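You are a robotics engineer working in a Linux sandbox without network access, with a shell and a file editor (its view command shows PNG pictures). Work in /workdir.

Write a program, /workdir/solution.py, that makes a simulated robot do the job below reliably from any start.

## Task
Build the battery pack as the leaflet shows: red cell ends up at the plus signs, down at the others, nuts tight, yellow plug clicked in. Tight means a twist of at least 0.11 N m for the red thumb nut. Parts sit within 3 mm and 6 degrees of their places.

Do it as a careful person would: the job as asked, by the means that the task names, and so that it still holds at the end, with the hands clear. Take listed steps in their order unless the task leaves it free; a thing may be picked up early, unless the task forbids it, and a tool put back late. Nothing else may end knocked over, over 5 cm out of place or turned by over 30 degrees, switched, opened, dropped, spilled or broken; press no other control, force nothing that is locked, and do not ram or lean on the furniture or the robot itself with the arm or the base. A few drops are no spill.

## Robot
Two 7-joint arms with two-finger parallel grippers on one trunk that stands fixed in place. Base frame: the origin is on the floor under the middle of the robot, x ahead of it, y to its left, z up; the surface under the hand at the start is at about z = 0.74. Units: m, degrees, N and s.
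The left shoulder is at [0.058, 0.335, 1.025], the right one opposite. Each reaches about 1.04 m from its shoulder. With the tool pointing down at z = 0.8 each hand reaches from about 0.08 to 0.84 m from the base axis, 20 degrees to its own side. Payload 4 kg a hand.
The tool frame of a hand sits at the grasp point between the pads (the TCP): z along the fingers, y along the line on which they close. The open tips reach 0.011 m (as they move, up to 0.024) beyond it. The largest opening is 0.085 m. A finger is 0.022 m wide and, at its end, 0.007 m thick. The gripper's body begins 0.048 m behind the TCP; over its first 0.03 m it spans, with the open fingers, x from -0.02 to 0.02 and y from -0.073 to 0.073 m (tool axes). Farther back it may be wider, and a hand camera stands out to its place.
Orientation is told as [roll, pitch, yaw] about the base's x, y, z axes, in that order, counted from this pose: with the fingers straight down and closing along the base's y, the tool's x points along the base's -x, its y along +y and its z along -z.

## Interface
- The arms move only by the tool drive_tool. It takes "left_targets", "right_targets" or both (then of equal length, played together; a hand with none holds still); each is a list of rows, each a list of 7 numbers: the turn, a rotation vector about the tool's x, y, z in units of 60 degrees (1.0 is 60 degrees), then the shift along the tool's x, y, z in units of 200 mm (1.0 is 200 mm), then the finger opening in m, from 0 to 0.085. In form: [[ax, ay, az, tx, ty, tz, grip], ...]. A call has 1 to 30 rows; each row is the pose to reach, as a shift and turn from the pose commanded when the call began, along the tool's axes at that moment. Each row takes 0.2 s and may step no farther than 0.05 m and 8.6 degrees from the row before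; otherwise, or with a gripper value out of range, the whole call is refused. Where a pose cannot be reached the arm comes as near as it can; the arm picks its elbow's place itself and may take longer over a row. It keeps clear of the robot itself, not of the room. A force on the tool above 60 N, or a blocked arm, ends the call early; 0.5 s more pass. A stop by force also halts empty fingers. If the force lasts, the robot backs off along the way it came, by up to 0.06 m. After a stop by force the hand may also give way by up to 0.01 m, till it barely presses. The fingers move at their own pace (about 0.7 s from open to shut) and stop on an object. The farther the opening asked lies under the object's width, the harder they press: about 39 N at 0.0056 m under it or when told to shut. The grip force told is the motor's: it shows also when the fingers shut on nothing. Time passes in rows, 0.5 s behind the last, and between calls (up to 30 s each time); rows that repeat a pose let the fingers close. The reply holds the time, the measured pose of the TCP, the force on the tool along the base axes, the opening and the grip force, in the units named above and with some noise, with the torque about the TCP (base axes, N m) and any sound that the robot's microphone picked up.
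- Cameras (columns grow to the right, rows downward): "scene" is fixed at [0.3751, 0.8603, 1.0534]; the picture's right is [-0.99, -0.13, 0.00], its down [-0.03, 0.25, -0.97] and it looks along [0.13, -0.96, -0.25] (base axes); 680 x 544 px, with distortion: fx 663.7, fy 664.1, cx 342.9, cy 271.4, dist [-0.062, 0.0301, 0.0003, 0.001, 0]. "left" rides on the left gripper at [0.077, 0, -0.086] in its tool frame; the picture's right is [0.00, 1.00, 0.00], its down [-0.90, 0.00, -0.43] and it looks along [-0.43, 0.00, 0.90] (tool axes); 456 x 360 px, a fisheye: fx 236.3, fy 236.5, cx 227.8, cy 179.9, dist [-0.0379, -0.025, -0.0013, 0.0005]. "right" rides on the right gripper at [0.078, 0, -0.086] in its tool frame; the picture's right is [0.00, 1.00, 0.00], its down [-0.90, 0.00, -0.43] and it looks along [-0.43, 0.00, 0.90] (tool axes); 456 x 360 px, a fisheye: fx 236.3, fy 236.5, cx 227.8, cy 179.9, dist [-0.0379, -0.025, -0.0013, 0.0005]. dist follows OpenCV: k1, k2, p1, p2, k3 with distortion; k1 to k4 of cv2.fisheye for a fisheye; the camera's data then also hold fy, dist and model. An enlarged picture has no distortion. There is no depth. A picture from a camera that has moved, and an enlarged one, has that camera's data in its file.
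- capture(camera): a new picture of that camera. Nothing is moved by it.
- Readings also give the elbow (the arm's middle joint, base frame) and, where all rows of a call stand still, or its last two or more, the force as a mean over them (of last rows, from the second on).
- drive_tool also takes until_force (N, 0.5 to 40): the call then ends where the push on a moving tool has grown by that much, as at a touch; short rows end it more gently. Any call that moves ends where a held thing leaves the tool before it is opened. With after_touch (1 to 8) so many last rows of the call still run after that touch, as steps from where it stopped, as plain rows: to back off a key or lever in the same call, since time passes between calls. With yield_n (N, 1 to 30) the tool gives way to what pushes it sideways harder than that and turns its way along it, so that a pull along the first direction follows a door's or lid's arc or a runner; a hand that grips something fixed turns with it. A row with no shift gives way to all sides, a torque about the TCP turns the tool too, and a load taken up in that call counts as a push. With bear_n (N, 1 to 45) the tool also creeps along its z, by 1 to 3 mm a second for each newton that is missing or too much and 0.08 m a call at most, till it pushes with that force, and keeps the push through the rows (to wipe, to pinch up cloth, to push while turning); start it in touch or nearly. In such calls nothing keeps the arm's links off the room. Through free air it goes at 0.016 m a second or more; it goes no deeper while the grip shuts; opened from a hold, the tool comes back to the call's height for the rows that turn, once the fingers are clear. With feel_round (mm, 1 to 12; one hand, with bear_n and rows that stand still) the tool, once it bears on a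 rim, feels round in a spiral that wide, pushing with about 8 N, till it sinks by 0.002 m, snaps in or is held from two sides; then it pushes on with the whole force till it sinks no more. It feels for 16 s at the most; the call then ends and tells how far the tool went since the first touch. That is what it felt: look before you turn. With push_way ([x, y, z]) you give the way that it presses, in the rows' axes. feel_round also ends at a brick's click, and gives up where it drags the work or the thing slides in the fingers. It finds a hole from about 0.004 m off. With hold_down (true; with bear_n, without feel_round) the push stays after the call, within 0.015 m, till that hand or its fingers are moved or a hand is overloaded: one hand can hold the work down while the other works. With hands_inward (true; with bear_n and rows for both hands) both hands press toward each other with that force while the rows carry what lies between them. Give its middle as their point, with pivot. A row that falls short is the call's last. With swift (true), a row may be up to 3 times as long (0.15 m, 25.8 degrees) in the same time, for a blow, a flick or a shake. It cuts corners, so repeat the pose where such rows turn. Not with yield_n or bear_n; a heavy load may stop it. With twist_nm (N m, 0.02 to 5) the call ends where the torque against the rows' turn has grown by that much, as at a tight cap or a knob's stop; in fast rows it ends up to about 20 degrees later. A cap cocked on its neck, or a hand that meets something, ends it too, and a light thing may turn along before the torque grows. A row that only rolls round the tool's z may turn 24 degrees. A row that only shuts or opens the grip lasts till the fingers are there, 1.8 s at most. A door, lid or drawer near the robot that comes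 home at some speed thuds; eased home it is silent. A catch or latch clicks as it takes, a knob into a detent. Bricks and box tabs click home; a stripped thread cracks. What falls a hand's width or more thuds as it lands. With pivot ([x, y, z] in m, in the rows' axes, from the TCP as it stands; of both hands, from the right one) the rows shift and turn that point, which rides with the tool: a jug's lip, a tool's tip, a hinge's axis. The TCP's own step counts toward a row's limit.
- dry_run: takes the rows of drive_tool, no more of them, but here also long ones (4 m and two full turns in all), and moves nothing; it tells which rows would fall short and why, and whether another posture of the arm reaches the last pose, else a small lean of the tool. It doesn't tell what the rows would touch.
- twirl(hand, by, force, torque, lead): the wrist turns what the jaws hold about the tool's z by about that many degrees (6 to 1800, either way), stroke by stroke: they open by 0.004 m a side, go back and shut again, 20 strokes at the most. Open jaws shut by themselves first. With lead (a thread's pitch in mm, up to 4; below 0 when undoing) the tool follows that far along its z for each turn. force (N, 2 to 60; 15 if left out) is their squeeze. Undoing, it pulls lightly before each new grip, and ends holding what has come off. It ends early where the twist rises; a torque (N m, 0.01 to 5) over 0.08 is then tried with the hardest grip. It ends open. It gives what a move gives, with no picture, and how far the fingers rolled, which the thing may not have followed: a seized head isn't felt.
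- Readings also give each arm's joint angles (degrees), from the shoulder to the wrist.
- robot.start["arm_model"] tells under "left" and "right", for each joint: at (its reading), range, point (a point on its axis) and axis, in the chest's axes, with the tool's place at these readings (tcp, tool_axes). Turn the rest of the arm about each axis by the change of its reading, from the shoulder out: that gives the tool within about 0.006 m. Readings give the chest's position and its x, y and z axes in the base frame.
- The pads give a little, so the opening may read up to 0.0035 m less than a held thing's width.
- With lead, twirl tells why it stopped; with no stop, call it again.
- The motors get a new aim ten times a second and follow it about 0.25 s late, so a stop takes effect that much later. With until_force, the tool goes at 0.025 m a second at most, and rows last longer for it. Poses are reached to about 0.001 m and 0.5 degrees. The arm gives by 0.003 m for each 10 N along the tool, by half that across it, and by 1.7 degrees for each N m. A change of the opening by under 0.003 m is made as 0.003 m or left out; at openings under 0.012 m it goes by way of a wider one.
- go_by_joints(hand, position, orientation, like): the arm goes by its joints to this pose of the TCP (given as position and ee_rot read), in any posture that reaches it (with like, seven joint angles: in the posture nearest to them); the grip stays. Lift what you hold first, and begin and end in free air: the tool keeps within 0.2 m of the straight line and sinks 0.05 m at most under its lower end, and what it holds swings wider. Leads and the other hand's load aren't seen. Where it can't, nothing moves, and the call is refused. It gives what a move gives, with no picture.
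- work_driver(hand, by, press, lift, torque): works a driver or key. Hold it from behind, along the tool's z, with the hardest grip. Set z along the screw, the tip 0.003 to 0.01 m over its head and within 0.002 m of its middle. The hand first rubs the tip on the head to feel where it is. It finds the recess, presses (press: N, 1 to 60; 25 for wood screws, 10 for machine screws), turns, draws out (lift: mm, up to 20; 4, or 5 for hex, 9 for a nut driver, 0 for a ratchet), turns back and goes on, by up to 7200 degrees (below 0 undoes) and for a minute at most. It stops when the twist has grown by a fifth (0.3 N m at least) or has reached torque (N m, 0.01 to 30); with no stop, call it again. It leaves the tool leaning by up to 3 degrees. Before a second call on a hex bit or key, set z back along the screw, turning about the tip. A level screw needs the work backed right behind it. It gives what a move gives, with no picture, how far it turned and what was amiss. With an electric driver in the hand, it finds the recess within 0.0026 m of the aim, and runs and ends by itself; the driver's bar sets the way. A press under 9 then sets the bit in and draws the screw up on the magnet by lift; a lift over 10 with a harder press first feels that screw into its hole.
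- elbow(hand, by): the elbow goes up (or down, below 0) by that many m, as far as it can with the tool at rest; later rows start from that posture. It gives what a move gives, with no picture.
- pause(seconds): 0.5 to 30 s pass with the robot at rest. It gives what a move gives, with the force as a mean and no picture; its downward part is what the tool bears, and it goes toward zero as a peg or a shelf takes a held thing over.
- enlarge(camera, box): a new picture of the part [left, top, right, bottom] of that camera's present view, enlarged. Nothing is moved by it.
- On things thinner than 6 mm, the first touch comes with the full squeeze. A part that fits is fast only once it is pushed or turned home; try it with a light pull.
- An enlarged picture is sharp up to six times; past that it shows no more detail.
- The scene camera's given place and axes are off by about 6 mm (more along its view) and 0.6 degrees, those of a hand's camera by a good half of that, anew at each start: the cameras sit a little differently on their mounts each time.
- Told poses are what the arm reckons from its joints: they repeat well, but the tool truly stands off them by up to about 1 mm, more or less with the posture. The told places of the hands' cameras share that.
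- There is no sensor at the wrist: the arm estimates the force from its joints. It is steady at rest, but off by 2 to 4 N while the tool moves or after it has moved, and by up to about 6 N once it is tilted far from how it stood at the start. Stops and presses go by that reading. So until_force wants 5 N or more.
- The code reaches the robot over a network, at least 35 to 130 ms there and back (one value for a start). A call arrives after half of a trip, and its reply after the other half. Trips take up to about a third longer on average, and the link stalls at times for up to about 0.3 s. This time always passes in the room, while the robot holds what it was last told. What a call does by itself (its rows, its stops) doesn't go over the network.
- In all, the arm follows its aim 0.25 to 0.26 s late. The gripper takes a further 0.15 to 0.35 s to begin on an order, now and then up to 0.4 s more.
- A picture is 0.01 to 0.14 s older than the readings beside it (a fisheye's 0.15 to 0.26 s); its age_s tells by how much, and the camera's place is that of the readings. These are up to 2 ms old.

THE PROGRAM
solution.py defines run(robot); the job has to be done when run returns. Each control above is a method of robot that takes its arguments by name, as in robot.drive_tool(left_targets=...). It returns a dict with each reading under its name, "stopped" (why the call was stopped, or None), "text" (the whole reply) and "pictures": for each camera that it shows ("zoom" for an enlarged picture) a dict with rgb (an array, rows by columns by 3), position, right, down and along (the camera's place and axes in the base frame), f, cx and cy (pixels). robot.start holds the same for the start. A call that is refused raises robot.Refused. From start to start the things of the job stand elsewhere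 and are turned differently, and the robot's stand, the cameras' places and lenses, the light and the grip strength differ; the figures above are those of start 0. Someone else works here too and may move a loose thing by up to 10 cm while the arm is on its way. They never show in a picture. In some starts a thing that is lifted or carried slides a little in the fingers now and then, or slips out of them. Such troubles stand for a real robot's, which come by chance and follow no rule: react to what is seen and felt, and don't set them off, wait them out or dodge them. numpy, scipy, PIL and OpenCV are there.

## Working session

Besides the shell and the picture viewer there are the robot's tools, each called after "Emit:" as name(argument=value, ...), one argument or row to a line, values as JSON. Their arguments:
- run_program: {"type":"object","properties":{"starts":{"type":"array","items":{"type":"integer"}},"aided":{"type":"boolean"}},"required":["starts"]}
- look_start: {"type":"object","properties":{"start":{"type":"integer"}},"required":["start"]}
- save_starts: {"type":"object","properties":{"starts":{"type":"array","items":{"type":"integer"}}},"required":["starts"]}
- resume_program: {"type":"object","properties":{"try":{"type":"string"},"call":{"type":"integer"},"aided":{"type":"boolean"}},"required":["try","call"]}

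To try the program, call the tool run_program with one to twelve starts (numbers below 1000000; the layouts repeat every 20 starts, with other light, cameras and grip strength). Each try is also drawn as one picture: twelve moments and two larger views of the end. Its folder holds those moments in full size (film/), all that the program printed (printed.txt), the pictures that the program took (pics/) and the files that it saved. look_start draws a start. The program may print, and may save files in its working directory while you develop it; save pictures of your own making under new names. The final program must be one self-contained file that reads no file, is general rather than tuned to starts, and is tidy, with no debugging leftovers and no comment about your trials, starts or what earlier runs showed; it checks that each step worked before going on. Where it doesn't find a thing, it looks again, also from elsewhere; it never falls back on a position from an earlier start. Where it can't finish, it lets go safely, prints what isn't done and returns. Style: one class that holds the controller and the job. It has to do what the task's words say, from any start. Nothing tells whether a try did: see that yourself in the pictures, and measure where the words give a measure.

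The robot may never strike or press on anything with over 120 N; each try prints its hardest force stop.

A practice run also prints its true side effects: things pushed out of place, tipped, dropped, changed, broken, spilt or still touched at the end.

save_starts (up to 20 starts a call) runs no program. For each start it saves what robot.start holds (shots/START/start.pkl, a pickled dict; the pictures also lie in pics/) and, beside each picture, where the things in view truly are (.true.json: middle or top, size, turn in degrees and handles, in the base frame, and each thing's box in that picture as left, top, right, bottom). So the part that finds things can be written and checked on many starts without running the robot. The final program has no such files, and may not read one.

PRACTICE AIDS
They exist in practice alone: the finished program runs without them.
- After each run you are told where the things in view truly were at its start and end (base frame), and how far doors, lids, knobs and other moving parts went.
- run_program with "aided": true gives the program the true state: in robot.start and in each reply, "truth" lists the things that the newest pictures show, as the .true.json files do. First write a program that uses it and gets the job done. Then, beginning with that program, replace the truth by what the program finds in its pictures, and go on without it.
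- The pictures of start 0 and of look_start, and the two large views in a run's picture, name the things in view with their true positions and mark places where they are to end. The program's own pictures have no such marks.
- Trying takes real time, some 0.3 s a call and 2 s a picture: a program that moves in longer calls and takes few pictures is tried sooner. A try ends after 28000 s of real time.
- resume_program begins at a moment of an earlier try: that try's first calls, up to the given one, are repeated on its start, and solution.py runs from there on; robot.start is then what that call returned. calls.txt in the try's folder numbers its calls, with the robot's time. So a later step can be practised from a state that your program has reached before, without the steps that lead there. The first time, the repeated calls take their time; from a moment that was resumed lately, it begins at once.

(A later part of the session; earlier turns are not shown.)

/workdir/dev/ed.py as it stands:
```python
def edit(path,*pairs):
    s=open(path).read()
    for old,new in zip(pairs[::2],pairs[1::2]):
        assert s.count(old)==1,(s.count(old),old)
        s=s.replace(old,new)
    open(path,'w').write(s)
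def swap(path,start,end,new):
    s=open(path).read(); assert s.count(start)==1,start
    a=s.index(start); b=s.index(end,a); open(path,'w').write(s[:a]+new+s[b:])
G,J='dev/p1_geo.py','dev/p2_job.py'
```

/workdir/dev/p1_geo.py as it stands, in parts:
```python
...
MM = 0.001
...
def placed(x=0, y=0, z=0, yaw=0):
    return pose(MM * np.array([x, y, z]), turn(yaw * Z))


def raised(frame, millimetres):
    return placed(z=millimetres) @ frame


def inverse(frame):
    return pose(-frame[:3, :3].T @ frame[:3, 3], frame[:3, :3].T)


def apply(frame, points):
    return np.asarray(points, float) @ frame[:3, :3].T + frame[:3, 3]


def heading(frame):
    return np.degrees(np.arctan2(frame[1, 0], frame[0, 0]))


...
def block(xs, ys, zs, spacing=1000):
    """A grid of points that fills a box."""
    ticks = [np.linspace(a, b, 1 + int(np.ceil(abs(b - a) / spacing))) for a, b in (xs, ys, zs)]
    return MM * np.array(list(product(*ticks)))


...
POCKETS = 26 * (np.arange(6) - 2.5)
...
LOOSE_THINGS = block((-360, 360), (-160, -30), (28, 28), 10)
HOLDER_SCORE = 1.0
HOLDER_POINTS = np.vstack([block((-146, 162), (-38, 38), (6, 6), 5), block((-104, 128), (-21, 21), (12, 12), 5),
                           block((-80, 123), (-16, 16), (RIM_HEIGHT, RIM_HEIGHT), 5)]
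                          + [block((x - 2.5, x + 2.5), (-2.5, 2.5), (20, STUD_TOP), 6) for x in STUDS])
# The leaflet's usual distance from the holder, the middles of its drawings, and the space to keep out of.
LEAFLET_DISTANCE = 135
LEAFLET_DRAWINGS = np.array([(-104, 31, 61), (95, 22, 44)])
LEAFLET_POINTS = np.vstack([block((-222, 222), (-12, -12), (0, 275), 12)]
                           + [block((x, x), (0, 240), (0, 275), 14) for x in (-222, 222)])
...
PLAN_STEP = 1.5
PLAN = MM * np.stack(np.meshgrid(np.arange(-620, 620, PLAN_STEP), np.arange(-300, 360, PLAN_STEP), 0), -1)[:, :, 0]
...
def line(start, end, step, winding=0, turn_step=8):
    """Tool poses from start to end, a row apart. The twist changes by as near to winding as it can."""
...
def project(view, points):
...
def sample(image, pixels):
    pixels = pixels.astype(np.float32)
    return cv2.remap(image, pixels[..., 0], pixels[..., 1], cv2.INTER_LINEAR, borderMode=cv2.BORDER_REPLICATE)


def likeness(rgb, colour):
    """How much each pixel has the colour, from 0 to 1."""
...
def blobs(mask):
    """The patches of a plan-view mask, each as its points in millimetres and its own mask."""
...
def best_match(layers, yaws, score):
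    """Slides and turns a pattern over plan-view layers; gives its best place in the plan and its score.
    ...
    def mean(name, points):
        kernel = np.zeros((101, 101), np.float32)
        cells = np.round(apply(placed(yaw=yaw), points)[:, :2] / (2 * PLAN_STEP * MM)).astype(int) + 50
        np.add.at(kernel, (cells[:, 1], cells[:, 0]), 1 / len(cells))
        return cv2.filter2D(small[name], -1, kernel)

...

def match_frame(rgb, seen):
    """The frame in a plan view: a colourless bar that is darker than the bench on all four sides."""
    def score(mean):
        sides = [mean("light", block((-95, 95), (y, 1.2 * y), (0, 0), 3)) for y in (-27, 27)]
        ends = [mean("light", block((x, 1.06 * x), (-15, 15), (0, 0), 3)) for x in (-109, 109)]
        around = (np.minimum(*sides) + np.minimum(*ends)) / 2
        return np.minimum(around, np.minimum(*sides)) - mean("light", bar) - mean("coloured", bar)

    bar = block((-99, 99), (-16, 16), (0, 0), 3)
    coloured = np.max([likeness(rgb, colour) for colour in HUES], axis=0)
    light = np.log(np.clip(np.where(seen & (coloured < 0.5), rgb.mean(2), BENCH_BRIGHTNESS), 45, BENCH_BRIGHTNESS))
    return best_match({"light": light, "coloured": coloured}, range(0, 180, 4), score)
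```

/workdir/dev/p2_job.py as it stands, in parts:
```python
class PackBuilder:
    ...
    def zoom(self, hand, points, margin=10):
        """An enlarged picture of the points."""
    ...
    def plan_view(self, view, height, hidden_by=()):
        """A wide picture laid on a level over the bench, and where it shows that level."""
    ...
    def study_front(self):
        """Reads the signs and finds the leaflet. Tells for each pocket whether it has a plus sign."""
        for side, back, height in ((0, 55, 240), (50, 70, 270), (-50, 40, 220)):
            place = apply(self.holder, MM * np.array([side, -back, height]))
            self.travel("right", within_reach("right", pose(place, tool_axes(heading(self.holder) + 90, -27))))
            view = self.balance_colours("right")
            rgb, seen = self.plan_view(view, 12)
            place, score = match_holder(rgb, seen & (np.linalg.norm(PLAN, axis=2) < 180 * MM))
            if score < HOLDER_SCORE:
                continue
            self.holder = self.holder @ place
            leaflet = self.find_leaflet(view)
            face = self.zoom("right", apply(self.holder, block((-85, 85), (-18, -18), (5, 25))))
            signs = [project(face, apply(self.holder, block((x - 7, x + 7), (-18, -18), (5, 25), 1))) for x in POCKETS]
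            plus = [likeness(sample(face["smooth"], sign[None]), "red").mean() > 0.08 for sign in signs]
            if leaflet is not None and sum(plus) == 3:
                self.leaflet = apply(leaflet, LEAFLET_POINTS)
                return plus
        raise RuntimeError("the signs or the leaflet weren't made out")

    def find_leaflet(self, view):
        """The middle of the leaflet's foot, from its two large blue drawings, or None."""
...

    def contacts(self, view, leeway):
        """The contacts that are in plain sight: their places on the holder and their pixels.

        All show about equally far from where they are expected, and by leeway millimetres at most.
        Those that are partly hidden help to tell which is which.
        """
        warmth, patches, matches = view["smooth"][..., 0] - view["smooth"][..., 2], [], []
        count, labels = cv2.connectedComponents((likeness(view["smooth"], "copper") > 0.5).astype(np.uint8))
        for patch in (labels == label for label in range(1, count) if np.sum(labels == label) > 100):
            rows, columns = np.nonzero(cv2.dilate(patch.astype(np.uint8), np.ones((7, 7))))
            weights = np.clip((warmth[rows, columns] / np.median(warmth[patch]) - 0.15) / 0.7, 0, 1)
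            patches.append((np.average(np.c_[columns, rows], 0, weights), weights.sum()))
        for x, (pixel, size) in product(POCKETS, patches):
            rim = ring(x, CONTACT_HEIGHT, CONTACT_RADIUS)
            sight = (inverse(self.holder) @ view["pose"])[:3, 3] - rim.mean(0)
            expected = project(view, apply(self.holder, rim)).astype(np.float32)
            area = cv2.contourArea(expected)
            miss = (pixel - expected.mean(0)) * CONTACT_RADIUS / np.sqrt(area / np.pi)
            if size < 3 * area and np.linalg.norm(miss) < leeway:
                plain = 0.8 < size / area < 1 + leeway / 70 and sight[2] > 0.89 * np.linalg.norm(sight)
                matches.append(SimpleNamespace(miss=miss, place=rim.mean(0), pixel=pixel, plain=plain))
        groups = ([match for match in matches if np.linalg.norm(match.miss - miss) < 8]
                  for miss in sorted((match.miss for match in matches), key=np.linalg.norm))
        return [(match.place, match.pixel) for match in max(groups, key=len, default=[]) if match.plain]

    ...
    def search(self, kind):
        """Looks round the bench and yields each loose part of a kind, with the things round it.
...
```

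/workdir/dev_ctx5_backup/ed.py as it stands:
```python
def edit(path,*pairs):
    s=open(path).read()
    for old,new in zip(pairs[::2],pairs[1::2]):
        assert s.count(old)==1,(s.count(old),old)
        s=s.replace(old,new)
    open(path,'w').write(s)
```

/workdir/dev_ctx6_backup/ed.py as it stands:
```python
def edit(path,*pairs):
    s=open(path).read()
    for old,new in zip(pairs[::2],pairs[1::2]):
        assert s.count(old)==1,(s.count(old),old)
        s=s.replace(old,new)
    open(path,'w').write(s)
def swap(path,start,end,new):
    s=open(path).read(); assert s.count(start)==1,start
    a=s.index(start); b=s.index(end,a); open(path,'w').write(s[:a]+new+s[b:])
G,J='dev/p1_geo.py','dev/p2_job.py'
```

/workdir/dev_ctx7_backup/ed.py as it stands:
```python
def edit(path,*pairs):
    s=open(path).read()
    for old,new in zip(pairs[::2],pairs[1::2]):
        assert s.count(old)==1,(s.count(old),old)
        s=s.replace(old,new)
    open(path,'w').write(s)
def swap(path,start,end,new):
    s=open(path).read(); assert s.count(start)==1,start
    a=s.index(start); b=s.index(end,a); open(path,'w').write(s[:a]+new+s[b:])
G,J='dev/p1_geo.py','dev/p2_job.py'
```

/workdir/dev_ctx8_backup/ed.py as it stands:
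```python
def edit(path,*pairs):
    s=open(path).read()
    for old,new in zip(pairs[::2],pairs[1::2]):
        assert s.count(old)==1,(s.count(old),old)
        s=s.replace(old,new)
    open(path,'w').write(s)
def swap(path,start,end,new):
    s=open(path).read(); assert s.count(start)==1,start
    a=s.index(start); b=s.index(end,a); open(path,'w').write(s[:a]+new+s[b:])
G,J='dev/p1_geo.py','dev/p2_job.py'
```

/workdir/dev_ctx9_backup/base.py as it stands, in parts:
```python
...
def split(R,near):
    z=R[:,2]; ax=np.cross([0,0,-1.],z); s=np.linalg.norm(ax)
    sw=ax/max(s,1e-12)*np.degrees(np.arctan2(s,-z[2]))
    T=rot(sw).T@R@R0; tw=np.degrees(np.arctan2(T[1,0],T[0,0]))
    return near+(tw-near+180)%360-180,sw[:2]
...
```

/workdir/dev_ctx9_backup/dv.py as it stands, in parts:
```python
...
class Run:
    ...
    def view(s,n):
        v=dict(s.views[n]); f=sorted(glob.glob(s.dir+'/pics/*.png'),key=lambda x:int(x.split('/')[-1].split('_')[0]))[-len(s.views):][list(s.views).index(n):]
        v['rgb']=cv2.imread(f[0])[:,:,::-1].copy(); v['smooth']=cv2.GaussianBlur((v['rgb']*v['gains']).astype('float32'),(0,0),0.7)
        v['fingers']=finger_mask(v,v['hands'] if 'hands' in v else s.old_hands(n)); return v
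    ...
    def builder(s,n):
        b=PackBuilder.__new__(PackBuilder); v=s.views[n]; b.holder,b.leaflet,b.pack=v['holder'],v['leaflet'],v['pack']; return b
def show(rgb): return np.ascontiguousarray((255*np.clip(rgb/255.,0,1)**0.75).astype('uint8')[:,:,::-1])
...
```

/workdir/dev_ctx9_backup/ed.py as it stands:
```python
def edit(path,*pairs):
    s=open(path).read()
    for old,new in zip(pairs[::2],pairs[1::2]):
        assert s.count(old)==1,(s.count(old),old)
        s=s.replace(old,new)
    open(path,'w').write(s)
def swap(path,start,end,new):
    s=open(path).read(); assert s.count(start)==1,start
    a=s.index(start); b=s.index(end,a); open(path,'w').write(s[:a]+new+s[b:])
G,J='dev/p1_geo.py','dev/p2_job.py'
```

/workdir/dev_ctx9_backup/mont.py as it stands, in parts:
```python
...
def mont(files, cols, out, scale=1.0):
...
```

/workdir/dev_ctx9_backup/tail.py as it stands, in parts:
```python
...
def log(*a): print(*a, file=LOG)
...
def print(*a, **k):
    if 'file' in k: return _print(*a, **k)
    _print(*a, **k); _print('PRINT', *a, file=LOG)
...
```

```bash
cd /workdir && export OMP_NUM_THREADS=1; cut -c1-150 runs/024_start1005/log.txt | head -20; ls runs/024_start1005/pics | grep png; python3 - <<'E'
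import sys; sys.path.insert(0,'dev')
from dv import *
r=Run('024:1005'); print(list(r.views))
mont([show(r.view(n)['rgb']*r.view(n)['gains']) for n in list(r.views)[:8]],4,'dev/m.png',0.85)
E
```

```text
1 t5 travel<park l 20 [ 379.9  430.2 1000.3] [0.0, 0.0, 120.0] F [-0.6, 0.5, -0.2] T [0.0, -0.12, 0.0] o85.1 J(-55 10 -43 107 8 65 69) 
2 t6 unwind l 0 [380.2 430.  999.6] [-0.1, 0.1, 120.0] F [0.4, 1.5, -0.3] T [-0.27, 0.09, 0.0] o85.1 J(-39 8 -24 108 4 65 73) 
3 t11 travel<park r 20 [ 380.3 -430.1 1000.1] [0.1, 0.1, -119.8] F [1.8, -0.4, -0.5] T [0.18, 0.13, 0.03] o85.1 J(-46 9 -32 107 5 65 72) 
4 t12 unwind r 0 [ 380.4 -430.1 1000.1] [0.1, 0.0, -119.8] F [1.7, -0.7, -0.6] T [0.21, 0.13, -0.01] o85.1 J(-42 8 -27 107 4 65 73) 
5 t17 travel<find_holder r 22 [ 461.  -30. 1030.] [0.0, -14.7, -0.4] F [2.1, -0.7, -1.6] T [0.26, 0.13, 0.09] o85.1 J(9 28 -52 86 36 71 112) 
7 t19 travel<study_front r 6 [532.1   8.6 980.2] [0.1, -26.9, 2.1] F [0.1, -0.7, -1.2] T [0.22, -0.07, 0.14] o85.1 J(18 34 -44 89 53 58 102) 
10 t22 travel<study_front r 5 [ 518.1  -39.5 1010.4] [0.1, -26.9, 2.1] F [-0.2, -1.0, -0.7] T [0.07, -0.08, 0.35] o85.1 J(10 27 -47 94 49 57 107) 
13 t24 travel<study_front r 6 [544.9  61.  960. ] [-0.2, -27.1, 1.9] F [0.2, -0.9, -1.5] T [0.29, -0.06, 0.1] o85.1 J(26 40 -41 81 56 61 100) 
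PRINT Trouble: the signs or the leaflet weren't made out.
16 t27 travel<find_holder r 7 [ 460.2  -29.9 1029.6] [0.1, -15.1, -0.2] F [0.9, 0.0, 0.1] T [0.06, 0.11, 0.03] o85.1 J(10 27 -51 87 36 70 113) 
18 t29 travel<study_front r 6 [531.1  10.7 979.8] [-0.1, -26.8, 1.9] F [0.1, -1.4, -1.0] T [0.24, 0.04, 0.24] o85.1 J(19 34 -43 89 53 58 102) 
21 t32 travel<study_front r 5 [ 518.2  -40.8 1009.8] [0.0, -27.0, 1.9] F [0.7, -0.3, -2.1] T [0.14, -0.13, 0.18] o85.1 J(10 27 -46 94 48 56 108) 
24 t34 travel<study_front r 6 [544.4  62.5 959.9] [0.0, -27.0, 1.9] F [1.4, -1.5, -0.8] T [0.32, 0.13, 0.25] o85.1 J(26 40 -40 81 55 60 100) 
PRINT Trouble: the signs or the leaflet weren't made out.
PRINT Nothing is fitted: the holder couldn't be measured.
27 t40 travel<park r 24 [ 380.3 -430.1  999.1] [0.0, 0.3, -120.0] F [0.6, -0.4, -0.3] T [0.17, 0.19, 0.01] o85.1 J(-38 8 -23 108 3 65 74) 
000_left.png
000_right.png
000_scene.png
008_right.png
011_right.png
012_zoom.png
014_right.png
015_zoom.png
018_right.png
019_zoom.png
021_right.png
024_right.png
025_zoom.png
027_right.png
028_zoom.png
030_right.png
032_zoom.png
[6, 8, 9, 11, 12, 14, 15, 17, 19, 20, 22, 23, 25, 26]
```

View /workdir/dev/m.png

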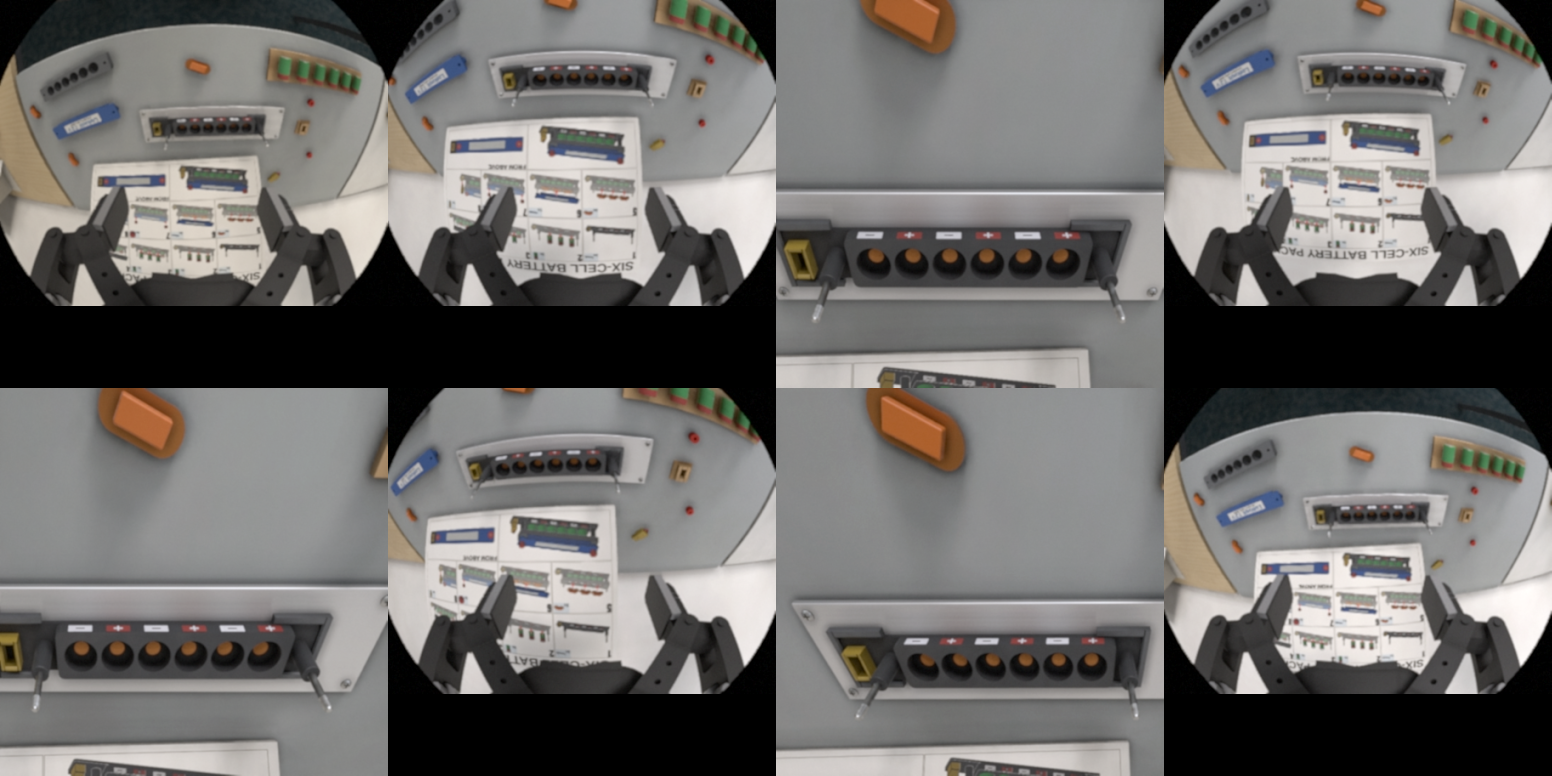

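```bash
cd /workdir && export OMP_NUM_THREADS=1; cat > dev/t_front.py <<'E'
import sys,re; sys.path.insert(0,'dev')
from dv import *
from multiprocessing import Pool
def one(d):
    cv2.setNumThreads(1)
    run=d[5:8]+':'+d[14:]
    try: r=Run(run)
    except Exception as e: return run+' nopkl'
    L=open(d+'/log.txt').read(); n=int(re.search(r'^(\d+) t\d+ travel<study_front',L,re.M)[1])+1
    b=r.builder(n+1); view,face=r.view(n),r.view(n+1)
    signs=[project(face,apply(b.holder,block((x-7,x+7),(-18,-18),(5,25),1))) for x in POCKETS]
    s=sorted(likeness(sample(face['smooth'],sign[None]),'red').mean() for sign in signs)
    A=[]
    for h in LEAFLET_DRAWINGS[:,2]:
        rgb,seen=b.plan_view(view,h)
        A.append(sorted([int(len(p)*PLAN_STEP**2) for p,_ in blobs((likeness(rgb,'blue')>0.5)&seen) if p[:,1].mean()>60 and abs(p[:,0].mean())<260])[-3:])
    lf=b.find_leaflet(view)
    return '%s s%.2f/%.2f %s %s'%(run,s[2],s[3],A[1],None if lf is None else '%.0f,%.0f,%.0f'%(*(inverse(b.holder)@lf)[:2,3]/MM,heading(inverse(b.holder)@lf)))
R=Pool(2).map(one,sorted(sum((glob.glob('runs/'+p) for p in sys.argv[1].split(',')),[]),key=lambda d:int(d[14:])%20),1)
print('\n'.join(a+'   |  '+b for a,b in zip(R[::2],R[1::2]+[''])))
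E
python3 dev/t_front.py '018*,019*,02[0-4]*'
```

```text
018:500 s0.00/0.34 [3179, 4101] -28,129,2   |  019:600 s0.00/0.37 [3156, 3845] -26,130,1
023:900 s0.00/0.39 [3393, 4383] -26,131,2   |  020:700 s0.00/0.32 [3062, 3660] -23,125,2
022:900 s0.00/0.37 [3375, 4230] -26,130,2   |  018:501 s0.00/0.34 [3120, 3854] -4,125,2
019:601 s0.00/0.40 [976, 1089, 2749] None   |  021:801 s0.00/0.14 [3366, 3784] -7,130,2
022:901 s0.00/0.38 [3080, 3584] -3,125,2   |  024:1001 s0.00/0.28 [2931, 3046] 3,122,0
018:502 s0.00/0.29 [2949, 3435] 25,111,-2   |  020:702 s0.00/0.32 [3098, 3575] 22,114,-2
019:603 s0.00/0.34 [76, 2484, 2889] 23,110,7   |  021:803 s0.00/0.36 [3228, 3804] 23,113,8
023:903 s0.00/0.37 [3260, 4025] 24,115,7   |  024:1003 s0.00/0.34 [3159, 3678] 22,112,7
019:604 s0.00/0.34 [3406, 4045] 49,138,2   |  021:804 s0.00/0.30 [3186, 3348] 43,134,3
022:904 s0.00/0.30 [3213, 3946] 52,131,2   |  023:904 s0.00/0.31 [3249, 3942] 52,131,2
018:505 s0.00/0.33 [2970, 3199] 99,95,4   |  020:705 s0.00/0.34 [2891, 3183] 98,96,4
022:905 s0.00/0.36 [2819, 3190] 99,98,4   |  024:1005 s0.00/0.38 [933, 1379, 2747] None
019:606 s0.00/0.38 [3354, 4331] -5,133,3   |  021:806 s0.00/0.31 [3141, 3253] -4,135,2
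022:906 s0.00/0.29 [3156, 3699] -5,133,2   |  024:1006 s0.00/0.35 [3228, 3960] -2,134,2
023:906 s0.00/0.29 [3163, 3658] -5,136,2   |  019:607 s0.00/0.33 [3111, 3575] -4,131,2
021:807 s0.00/0.27 [2889, 3460] 3,132,1   |  019:608 s0.00/0.34 [3172, 3584] 34,129,3
020:708 s0.00/0.39 [3087, 3456] 35,130,3   |  021:808 s0.00/0.34 [3163, 3739] 34,129,3
018:509 s0.00/0.38 [3260, 4086] -1,131,1   |  019:609 s0.00/0.37 [3215, 3982] 0,134,1
021:809 s0.00/0.24 [3381, 4250] -6,138,0   |  023:909 s0.00/0.31 [3001, 3305] 1,132,1
020:709 s0.00/0.32 [2947, 3071] -2,136,0   |  022:909 s0.00/0.30 [2983, 3406] -4,132,3
024:1009 s0.00/0.35 [2778, 3395] -3,133,1   |  018:310 s0.00/0.31 [310, 2763, 3161] -20,72,0
020:710 s0.00/0.36 [317, 2835, 3534] -19,72,-0   |  018:511 s0.00/0.34 [3321, 3908] -17,123,2
024:1011 s0.00/0.31 [2902, 2943] -10,117,2   |  020:711 s0.00/0.37 [3107, 3406] -16,124,2
018:512 s0.00/0.35 [2994, 3327] -13,123,4   |  019:612 s0.00/0.29 [2837, 3183] -10,121,3
021:812 s0.00/0.34 [3303, 3897] -12,127,3   |  022:912 s0.00/0.31 [3195, 3764] -10,126,3
024:1012 s0.00/0.37 [2974, 3154] -8,125,1   |  018:513 s0.00/0.30 [3476, 4461] -2,134,2
021:813 s0.00/0.33 [2794, 3289] -4,133,2   |  020:713 s0.00/0.37 [3161, 3928] -3,134,2
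019:614 s0.00/0.40 [3066, 3384] -4,136,2   |  021:814 s0.00/0.23 [3111, 3807] 1,131,2
019:615 s0.00/0.30 [2979, 3291] 0,132,1   |  024:1015 s0.00/0.33 [3188, 3269] -8,137,3
021:815 s0.00/0.20 [3467, 4041] -9,139,3   |  019:616 s0.00/0.36 [3285, 4047] -4,133,2
024:1016 s0.00/0.37 [3255, 3744] -4,135,2   |  020:716 s0.00/0.14 [3570, 4329] -12,140,3
018:517 s0.00/0.35 [2817, 2974] 56,103,4   |  024:1017 s0.00/0.24 [3062, 3762] 58,99,5
023:917 s0.00/0.35 [3069, 3669] 54,100,3   |  020:717 s0.00/0.39 [3062, 3901] 56,104,4
022:917 s0.00/0.34 [3093, 3741] 54,101,3   |  018:518 s0.00/0.33 [3143, 3541] -4,135,2
020:718 s0.00/0.37 [3105, 3656] -5,132,2   |  021:818 s0.00/0.34 [3573, 4362] -6,141,2
024:1018 s0.00/0.32 [1107, 1327, 3114] -34,135,2   |  018:519 s0.00/0.34 [3107, 3514] -3,138,0
024:1019 s0.00/0.33 [3111, 3483] -2,134,2   |  020:719 s0.00/0.29 [3345, 4349] -2,134,2
```

```bash
cd /workdir && export OMP_NUM_THREADS=1; cat > /tmp/lf.py <<'E'
import sys,re; sys.path.insert(0,'dev')
from dv import *
acc=[[],[]]; ims=[]
G=MM*np.stack(np.meshgrid(np.arange(-250,250,0.7),np.arange(110,-70,-0.7),0),-1)[:,:,0]
for d in sorted(glob.glob('runs/02[014]*')):
    run=d[5:8]+':'+d[14:]; r=Run(run); L=open(d+'/log.txt').read(); n=int(re.search(r'^(\d+) t\d+ travel<study_front',L,re.M)[1])+1
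    b=r.builder(n+1); v=r.view(n); lf=b.find_leaflet(v)
    if lf is None: continue
    for k,h in enumerate(LEAFLET_DRAWINGS[:,2]): acc[k].append(sample(v['smooth'],project(v,apply(raised(lf,h),G))))
for a in acc:
    im=show(np.mean(a,0))
    for x in range(-200,201,50): cv2.line(im,(int((x+250)/.7),0),(int((x+250)/.7),300),(0,200,0),1); cv2.putText(im,str(x),(int((x+250)/.7),12),0,0.4,(0,0,255))
    for y in (0,50): cv2.line(im,(0,int((110-y)/.7)),(800,int((110-y)/.7)),(0,200,0),1)
    ims.append(im)
mont(ims,2,'dev/m.png',1)
E
python3 /tmp/lf.py
```

```text
(no output)
```

View /workdir/dev/m.png

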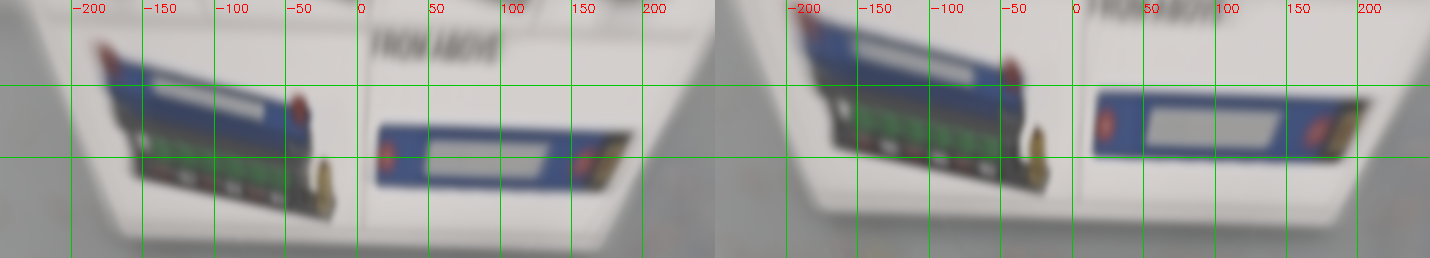

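```bash
cd /workdir && export OMP_NUM_THREADS=1; python3 - <<'E'
import sys; sys.path.insert(0,'dev')
from ed import *
edit(G,'''# The leaflet's usual distance from the holder, the middles of its drawings, and the space to keep out of.
LEAFLET_DISTANCE = 135
LEAFLET_DRAWINGS = np.array([(-104, 31, 61), (95, 22, 44)])
''','''# The heights of the leaflet's two large drawings, and the space round it to keep out of.
DRAWING_HEIGHTS = {"side view": 61, "top view": 44}
''','HOLDER_SCORE = 1.0\n','HOLDER_SCORE, LEAFLET_SCORE = 1.0, 0.2\n',
'''        kernel = np.zeros((101, 101), np.float32)
        cells = np.round(apply(placed(yaw=yaw), points)[:, :2] / (2 * PLAN_STEP * MM)).astype(int) + 50
''','''        kernel = np.zeros((121, 121), np.float32)
        cells = np.round(apply(placed(yaw=yaw), points)[:, :2] / (2 * PLAN_STEP * MM)).astype(int) + 60
''','''def match_frame(rgb, seen):''','''def match_leaflet(plans):
    """The middle of the leaflet's foot, from the blue cover in its drawings. Each has a plan view of its own."""
    def score(mean):
        blue = np.prod([mean("side view", flank)] + [mean("top view", end) for end in ends], axis=0)
        return np.cbrt(blue) - mean("top view", blank)

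    flank = apply(placed(-105, 29, 0, -12), block((-60, 60), (-6, 6), (0, 0), 3))
    ends = [block((x - 9, x + 9), (6, 43), (0, 0), 3) for x in (41, 155)]
    blank = np.vstack([block((62, 130), (17, 32), (0, 0), 3), block((-25, 8), (6, 43), (0, 0), 3)])
    layers = {name: np.maximum(np.log((rgb[..., 2] + 8) / (rgb[..., :2].max(2) + 8)), 0) * (seen & (PLAN[..., 1] > 0))
              for name, (rgb, seen) in plans.items()}
    return best_match(layers, range(-24, 25, 2), score)


def match_frame(rgb, seen):''')
swap(J,'''            leaflet = self.find_leaflet(view)''','''    def contacts(self''','''            leaflet, score = match_leaflet({name: self.plan_view(view, z) for name, z in DRAWING_HEIGHTS.items()})
            face = self.zoom("right", apply(self.holder, block((-85, 85), (-18, -18), (5, 25))))
            signs = [project(face, apply(self.holder, block((x - 7, x + 7), (-18, -18), (5, 25), 1))) for x in POCKETS]
            reds = np.array([likeness(sample(face["smooth"], sign[None]), "red").mean() for sign in signs])
            plus = reds > 0.01 + reds.max() / 4
            if score > LEAFLET_SCORE and plus.sum() == 3:
                self.leaflet = apply(self.holder @ leaflet, LEAFLET_POINTS)
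                return plus
        raise RuntimeError("the signs or the leaflet weren't made out")

''')
s=open('dev/t_front.py').read(); a=s.index("    A=[]"); b=s.index("R=Pool")
s=s[:a]+'''    lf,q=match_leaflet({k:b.plan_view(view,z) for k,z in DRAWING_HEIGHTS.items()})
    return '%s %.2f q%.2f %.0f,%.0f,%.0f'%(run[4:],s[3]/s[5],q,*lf[:2,3]/MM,heading(lf))
'''+s[b:]
s=s.replace("""print('\\n'.join(a+'   |  '+b for a,b in zip(R[::2],R[1::2]+[''])))""","for i in range(0,len(R),5): print(' | '.join(R[i:i+5]))")
open('dev/t_front.py','w').write(s)
E
grep -n "LEAFLET_D\|find_leaflet" dev/*.py | grep -v "^dev/t_" | head; time python3 dev/t_front.py '018*,019*,02[0-4]*'
```

```text
dev/t8.py:9:    for drawing in LEAFLET_DRAWINGS:
dev/t8.py:12:        expected = drawing[:2] + [0, LEAFLET_DISTANCE]
dev/t8.py:15:    print(d[-3:], np.array([likeness(sample(face["smooth"], sign[None]), "red").mean() for sign in signs]), b.find_leaflet(v) is not None and fmt(inverse(b.holder)@b.find_leaflet(v)), [[(p.tolist(),a) for p,a in o] for o in out])
500 0.89 q0.43 -32,126,0 | 600 0.92 q0.43 -29,129,0 | 900 0.97 q0.45 -29,129,0 | 700 0.96 q0.43 -29,123,0 | 900 0.93 q0.44 -29,129,0
501 0.92 q0.41 -5,123,2 | 601 0.98 q0.39 -2,123,0 | 801 0.40 q0.42 -5,126,2 | 901 0.94 q0.41 -5,123,0 | 1001 0.93 q0.40 1,120,0
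502 0.88 q0.39 22,108,-4 | 702 0.77 q0.40 22,111,-4 | 603 0.83 q0.38 22,108,6 | 803 0.97 q0.44 22,111,6 | 903 0.92 q0.42 22,111,6
1003 0.89 q0.41 22,111,6 | 604 0.87 q0.42 46,135,0 | 804 0.78 q0.40 43,132,2 | 904 0.94 q0.42 49,129,0 | 904 0.95 q0.42 49,129,0
505 0.89 q0.39 100,93,4 | 705 0.90 q0.38 100,93,4 | 905 0.92 q0.38 100,96,2 | 1005 0.96 q0.36 100,93,2 | 606 0.96 q0.44 -5,129,2
806 0.86 q0.41 -5,132,0 | 906 0.84 q0.42 -8,132,0 | 1006 0.95 q0.43 -8,132,0 | 906 0.90 q0.41 -8,135,0 | 607 0.95 q0.41 -5,129,2
807 0.87 q0.40 -2,129,0 | 608 0.93 q0.42 34,126,2 | 708 0.93 q0.40 34,126,2 | 808 0.94 q0.41 34,126,2 | 509 0.98 q0.43 -5,129,0
609 0.98 q0.42 -5,132,0 | 809 0.69 q0.42 -5,135,0 | 909 0.93 q0.40 -2,129,0 | 709 0.90 q0.40 -5,135,0 | 909 0.93 q0.40 -5,129,2
1009 0.95 q0.37 -5,132,0 | 310 0.90 q0.39 -20,69,0 | 710 0.92 q0.40 -20,69,0 | 511 0.95 q0.43 -17,120,2 | 1011 0.96 q0.40 -14,114,2
711 0.95 q0.41 -14,120,2 | 512 0.96 q0.41 -14,120,2 | 612 0.84 q0.38 -11,117,2 | 812 0.94 q0.44 -11,123,2 | 912 0.80 q0.42 -11,123,2
1012 0.95 q0.41 -8,123,0 | 513 0.95 q0.45 -5,132,0 | 813 0.90 q0.37 -5,132,2 | 713 0.84 q0.43 -5,132,2 | 614 0.98 q0.41 -5,135,0
814 0.81 q0.42 -5,129,0 | 615 0.96 q0.40 -5,129,0 | 1015 0.88 q0.41 -8,135,2 | 815 0.57 q0.42 -8,135,2 | 616 0.97 q0.43 -8,132,0
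1016 0.96 q0.42 -8,132,0 | 716 0.38 q0.43 -8,135,4 | 517 0.94 q0.39 58,102,4 | 1017 0.84 q0.43 55,96,4 | 917 0.97 q0.39 55,99,2
717 0.95 q0.42 58,102,4 | 917 0.94 q0.40 55,99,2 | 518 0.85 q0.41 -5,132,2 | 718 0.93 q0.43 -8,132,0 | 818 0.90 q0.44 -2,138,2
1018 0.86 q0.41 -5,135,2 | 519 0.97 q0.41 -5,135,0 | 1019 0.82 q0.42 -5,132,0 | 719 0.92 q0.43 -2,132,2
real	0m17.141s
user	0m32.326s
sys	0m1.008s
```

```bash
cd /workdir && export OMP_NUM_THREADS=1; grep -n "STEP" runs/024_start1018/log.txt | tail -2 | cut -c1-100; a=$(grep -n "STEP nut" runs/024_start1018/log.txt | tail -1 | cut -d: -f1); sed -n "$a,+45p" runs/024_start1018/log.txt | cut -c1-150 | grep -v fit_fallen | sed 's/ F \[.*//' ; grep -a "spot nut" runs/024_start1018/log.txt | cut -c1-160| head -5
```

```text
501:=== STEP nut [-92.00 0.00 72.00 | 0.0 0.0 0.0] after call 430 t 702 cpu 16
540:=== STEP nut [92.00 0.00 72.00 | 0.0 0.0 0.0] after call 461 t 927 cpu 17
=== STEP nut [92.00 0.00 72.00 | 0.0 0.0 0.0] after call 461 t 927 cpu 17
462 t931 travel<locate l 14 [514.5 -30.7 906. ] [-0.1, -0.3, 90.3]
   fit locate feat [463] x1 q 0.87 [522.44 -13.80 740.27 | 0.0 -0.0 -95.6] d [-0.38 -0.68 0.00 | 0.0 -0.0 -0.0]
464 t934 travel<search<fetch l 12 [ 520.5  298.3 1023.1] [0.1, 0.0, 90.3]
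   spot nut 465 ['[705.13 232.22 740.28 | 0.0 -0.0 -1.4]']
466 t937 travel<look<examine<search<fetch l 12 [705.  276.2 862.9] [-0.1, 0.1, 89.9]
   spot nut 467 []
468 t941 travel<search<fetch l 15 [ 517.8   66.9 1023.3] [0.0, 0.2, 89.9]
   spot nut 469 []
470 t944 travel<search<fetch l 15 [ 605.8  450.8 1023.1] [0.0, 0.1, 89.9]
   spot nut 471 []
472 t947 travel<park<search<fetch l 10 [ 379.4  429.8 1000.1] [-0.2, 0.1, 120.0]
473 t950 travel<search<fetch r 9 [ 515.5 -303.7 1023.7] [-0.1, 0.0, -89.9]
   spot nut 474 []
475 t952 travel<search<fetch r 10 [ 508.2  -72.3 1023.4] [-0.1, -0.1, -90.0]
   spot nut 476 []
477 t956 travel<search<fetch r 15 [ 540.3 -467.5 1024.1] [-0.1, 0.0, -90.0]
   spot nut 478 []
PRINT Trouble: no nut was found that can be picked up.
479 t958 travel<park<search<fetch r 10 [ 379.8 -430.  1000.3] [-0.1, -0.1, -119.9]
480 t961 travel<search<fetch l 9 [ 486.9  255.5 1023.5] [0.0, 0.2, 89.9]
   spot nut 481 ['[704.94 234.82 740.28 | 0.0 -0.0 6.0]']
482 t964 travel<look<examine<search<fetch l 13 [689.5 276.4 862.8] [0.0, -0.3, 109.9]
   spot nut 483 []
484 t968 travel<search<fetch l 16 [ 484.6   25.  1023.7] [0.2, 0.0, 90.1]
   spot nut 485 []
486 t972 travel<search<fetch l 14 [ 571.6  408.4 1022.9] [0.2, -0.1, 90.1]
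   spot nut 487 ['[704.38 233.43 740.28 | 0.0 -0.0 -10.9]']
488 t974 travel<park<search<fetch l 9 [380.3 429.6 999.6] [0.0, 0.0, 120.0]
489 t976 travel<search<fetch r 8 [ 482.  -346.1 1024.4] [0.2, -0.1, -89.9]
   spot nut 490 []
491 t979 travel<search<fetch r 9 [ 474.5 -114.2 1024.4] [0.0, 0.1, -90.1]
   spot nut 492 []
493 t982 travel<search<fetch r 14 [ 505.7 -509.4 1024.4] [0.0, 0.2, -90.1]
   spot nut 494 []
PRINT Trouble: no nut was found that can be picked up.
495 t985 travel<park<search<fetch r 9 [ 379.8 -429.6  999.7] [0.1, -0.2, -119.9]
496 t987 travel<search<fetch l 8 [ 494.9  345.8 1023.6] [0.2, 0.0, 90.0]
   spot nut 497 ['[704.75 232.10 740.28 | 0.0 -0.0 -5.7]']
498 t990 travel<look<examine<search<fetch l 14 [719.8 273.8 863.6] [0.0, 0.1, 70.0]
   spot nut 499 []
500 t994 travel<search<fetch l 15 [ 492.9  114.7 1023.6] [-0.2, 0.1, 90.1]
   spot nut 501 []
502 t998 travel<search<fetch l 14 [ 580.5  498.3 1023.2] [-0.3, 0.0, 90.1]
   spot nut 503 []
504 t1000 travel<park<search<fetch l 9 [379.9 430.  999.9] [0.1, 0.1, 120.0]
   spot nut 435 ['[704.78 232.73 740.28 | 0.0 -0.0 0.4]', '[554.43 425.74 740.29 | 0.0 -0.0 85.8]']
   spot nut 437 []
   spot nut 439 ['[553.31 426.54 740.29 | 0.0 0.0 -25.9]']
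   spot nut 465 ['[705.13 232.22 740.28 | 0.0 -0.0 -1.4]']
   spot nut 467 []
```

```bash
cd /workdir && export OMP_NUM_THREADS=1; for d in runs/024_start*; do echo -n "${d:14} "; grep "fit find_at_seat" $d/log.txt | awk '{for(i=1;i<=NF;i++) if($i=="q") printf "%s:%s ", substr($3,1,2), $(i+1)}'; echo; done; grep "fit find_at_seat frame" runs/024_start1019/log.txt | head -3 | cut -c1-140;  grep "fit find_at_seat frame" runs/024_start1016/log.txt | head -3 | cut -c1-140
```

```text
1001 ce:1.00 ce:1.00 ce:1.00 ce:1.00 ce:1.00 ce:1.00 fr:0.88 li:0.96 li:0.82 li:0.85 co:0.96 nu:0.97 nu:0.98 pl:0.66 
1003 ce:1.00 ce:1.00 ce:1.00 ce:1.00 ce:1.00 ce:1.00 fr:0.93 li:0.92 li:0.88 li:0.94 co:0.99 nu:0.97 nu:0.94 pl:0.65 
1005 
1006 ce:1.00 ce:1.00 ce:1.00 ce:1.00 ce:1.00 ce:1.00 fr:0.91 li:0.92 li:0.94 li:0.88 li:0.80 co:0.97 nu:0.94 nu:0.89 nu:0.96 nu:0.82 pl:0.64 
1009 ce:1.00 ce:1.00 ce:1.00 ce:1.00 ce:1.00 ce:1.00 fr:0.95 li:0.87 li:0.96 li:0.86 co:0.96 nu:0.97 nu:0.94 pl:0.66 
1011 ce:1.00 ce:1.00 ce:1.00 ce:1.00 ce:1.00 ce:1.00 fr:0.80 li:0.90 li:0.89 li:0.89 co:0.96 nu:0.93 nu:0.95 pl:0.62 
1012 ce:1.00 ce:1.00 ce:1.00 ce:1.00 ce:1.00 ce:1.00 fr:0.91 li:0.90 li:0.88 li:0.84 co:0.95 nu:0.93 nu:0.95 pl:0.64 
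1015 ce:1.00 ce:1.00 ce:1.00 ce:1.00 ce:1.00 ce:1.00 fr:0.93 li:0.90 li:0.90 li:0.90 co:0.96 nu:0.96 nu:0.95 pl:0.43 pl:0.65 
1016 ce:1.00 ce:0.93 ce:1.00 ce:1.00 ce:1.00 ce:1.00 ce:1.00 fr:0.91 fr:0.84 fr:0.85 fr:0.88 li:0.92 li:0.96 li:0.91 co:0.97 nu:0.31 nu:0.94 nu:0.95 pl:0.64 
1017 ce:1.00 ce:1.00 ce:1.00 ce:1.00 ce:1.00 ce:1.00 fr:0.91 li:0.86 li:0.81 li:0.85 co:0.96 nu:0.98 nu:0.95 pl:0.67 
1018 ce:1.00 ce:1.00 ce:1.00 ce:1.00 ce:1.00 ce:1.00 fr:0.92 li:0.78 li:0.82 li:0.83 co:0.96 nu:0.94 
1019 ce:1.00 ce:1.00 ce:1.00 ce:1.00 ce:1.00 ce:1.00 fr:0.88 fr:0.88 fr:0.83 fr:0.89 fr:0.88 fr:0.86 fr:0.90 fr:0.87 fr:0.88 fr:0.90 fr:0.84 fr:0.87 fr:0.90 fr:0.88 fr:0.88 fr:0.90 fr:0.88 fr:0.85 fr:0.89 fr:0.88 fr:0.86 fr:0.88 fr:0.87 fr:0.85 fr:0.90 fr:0.87 fr:0.88 fr:0.88 li:0.93 li:0.95 li:0.83 co:0.97 nu:0.95 nu:0.94 pl:0.64 
   fit find_at_seat frame [316, 317] x4 q 0.88 [577.30 21.92 803.31 | 2.7 3.5 -83.4] d [-1.05 0.37 19.30 | -0.3 4.0 0.0]
   fit find_at_seat frame [319, 320, 322, 323] x5 q 0.88 [577.26 21.96 803.48 | 2.6 3.7 -83.3] d [-1.10 0.33 19.47 | -0.5 4.1 0.0]
   fit find_at_seat frame [325, 326, 328, 329] x5 q 0.83 [577.44 21.94 803.26 | 2.9 3.7 -83.4] d [-1.05 0.51 19.25 | -0.3 4.3 0.0]
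   fit find_at_seat frame [337, 338] x4 q 0.91 [538.61 -59.71 804.03 | 3.0 3.4 -92.2] d [-1.50 0.50 19.26 | -0.4 4.0 -0.0]
   fit find_at_seat frame [340, 341, 343, 344] x6 q 0.84 [538.60 -59.73 804.01 | 3.0 3.6 -92.2] d [-1.47 0.48 19.24 | -0.5 4.2 -0.0]
   fit find_at_seat frame [346, 347, 349, 350] x6 q 0.85 [538.47 -59.77 804.19 | 2.9 3.7 -92.2] d [-1.43 0.36 19.42 | -0.6 4.2 -0.0]
```

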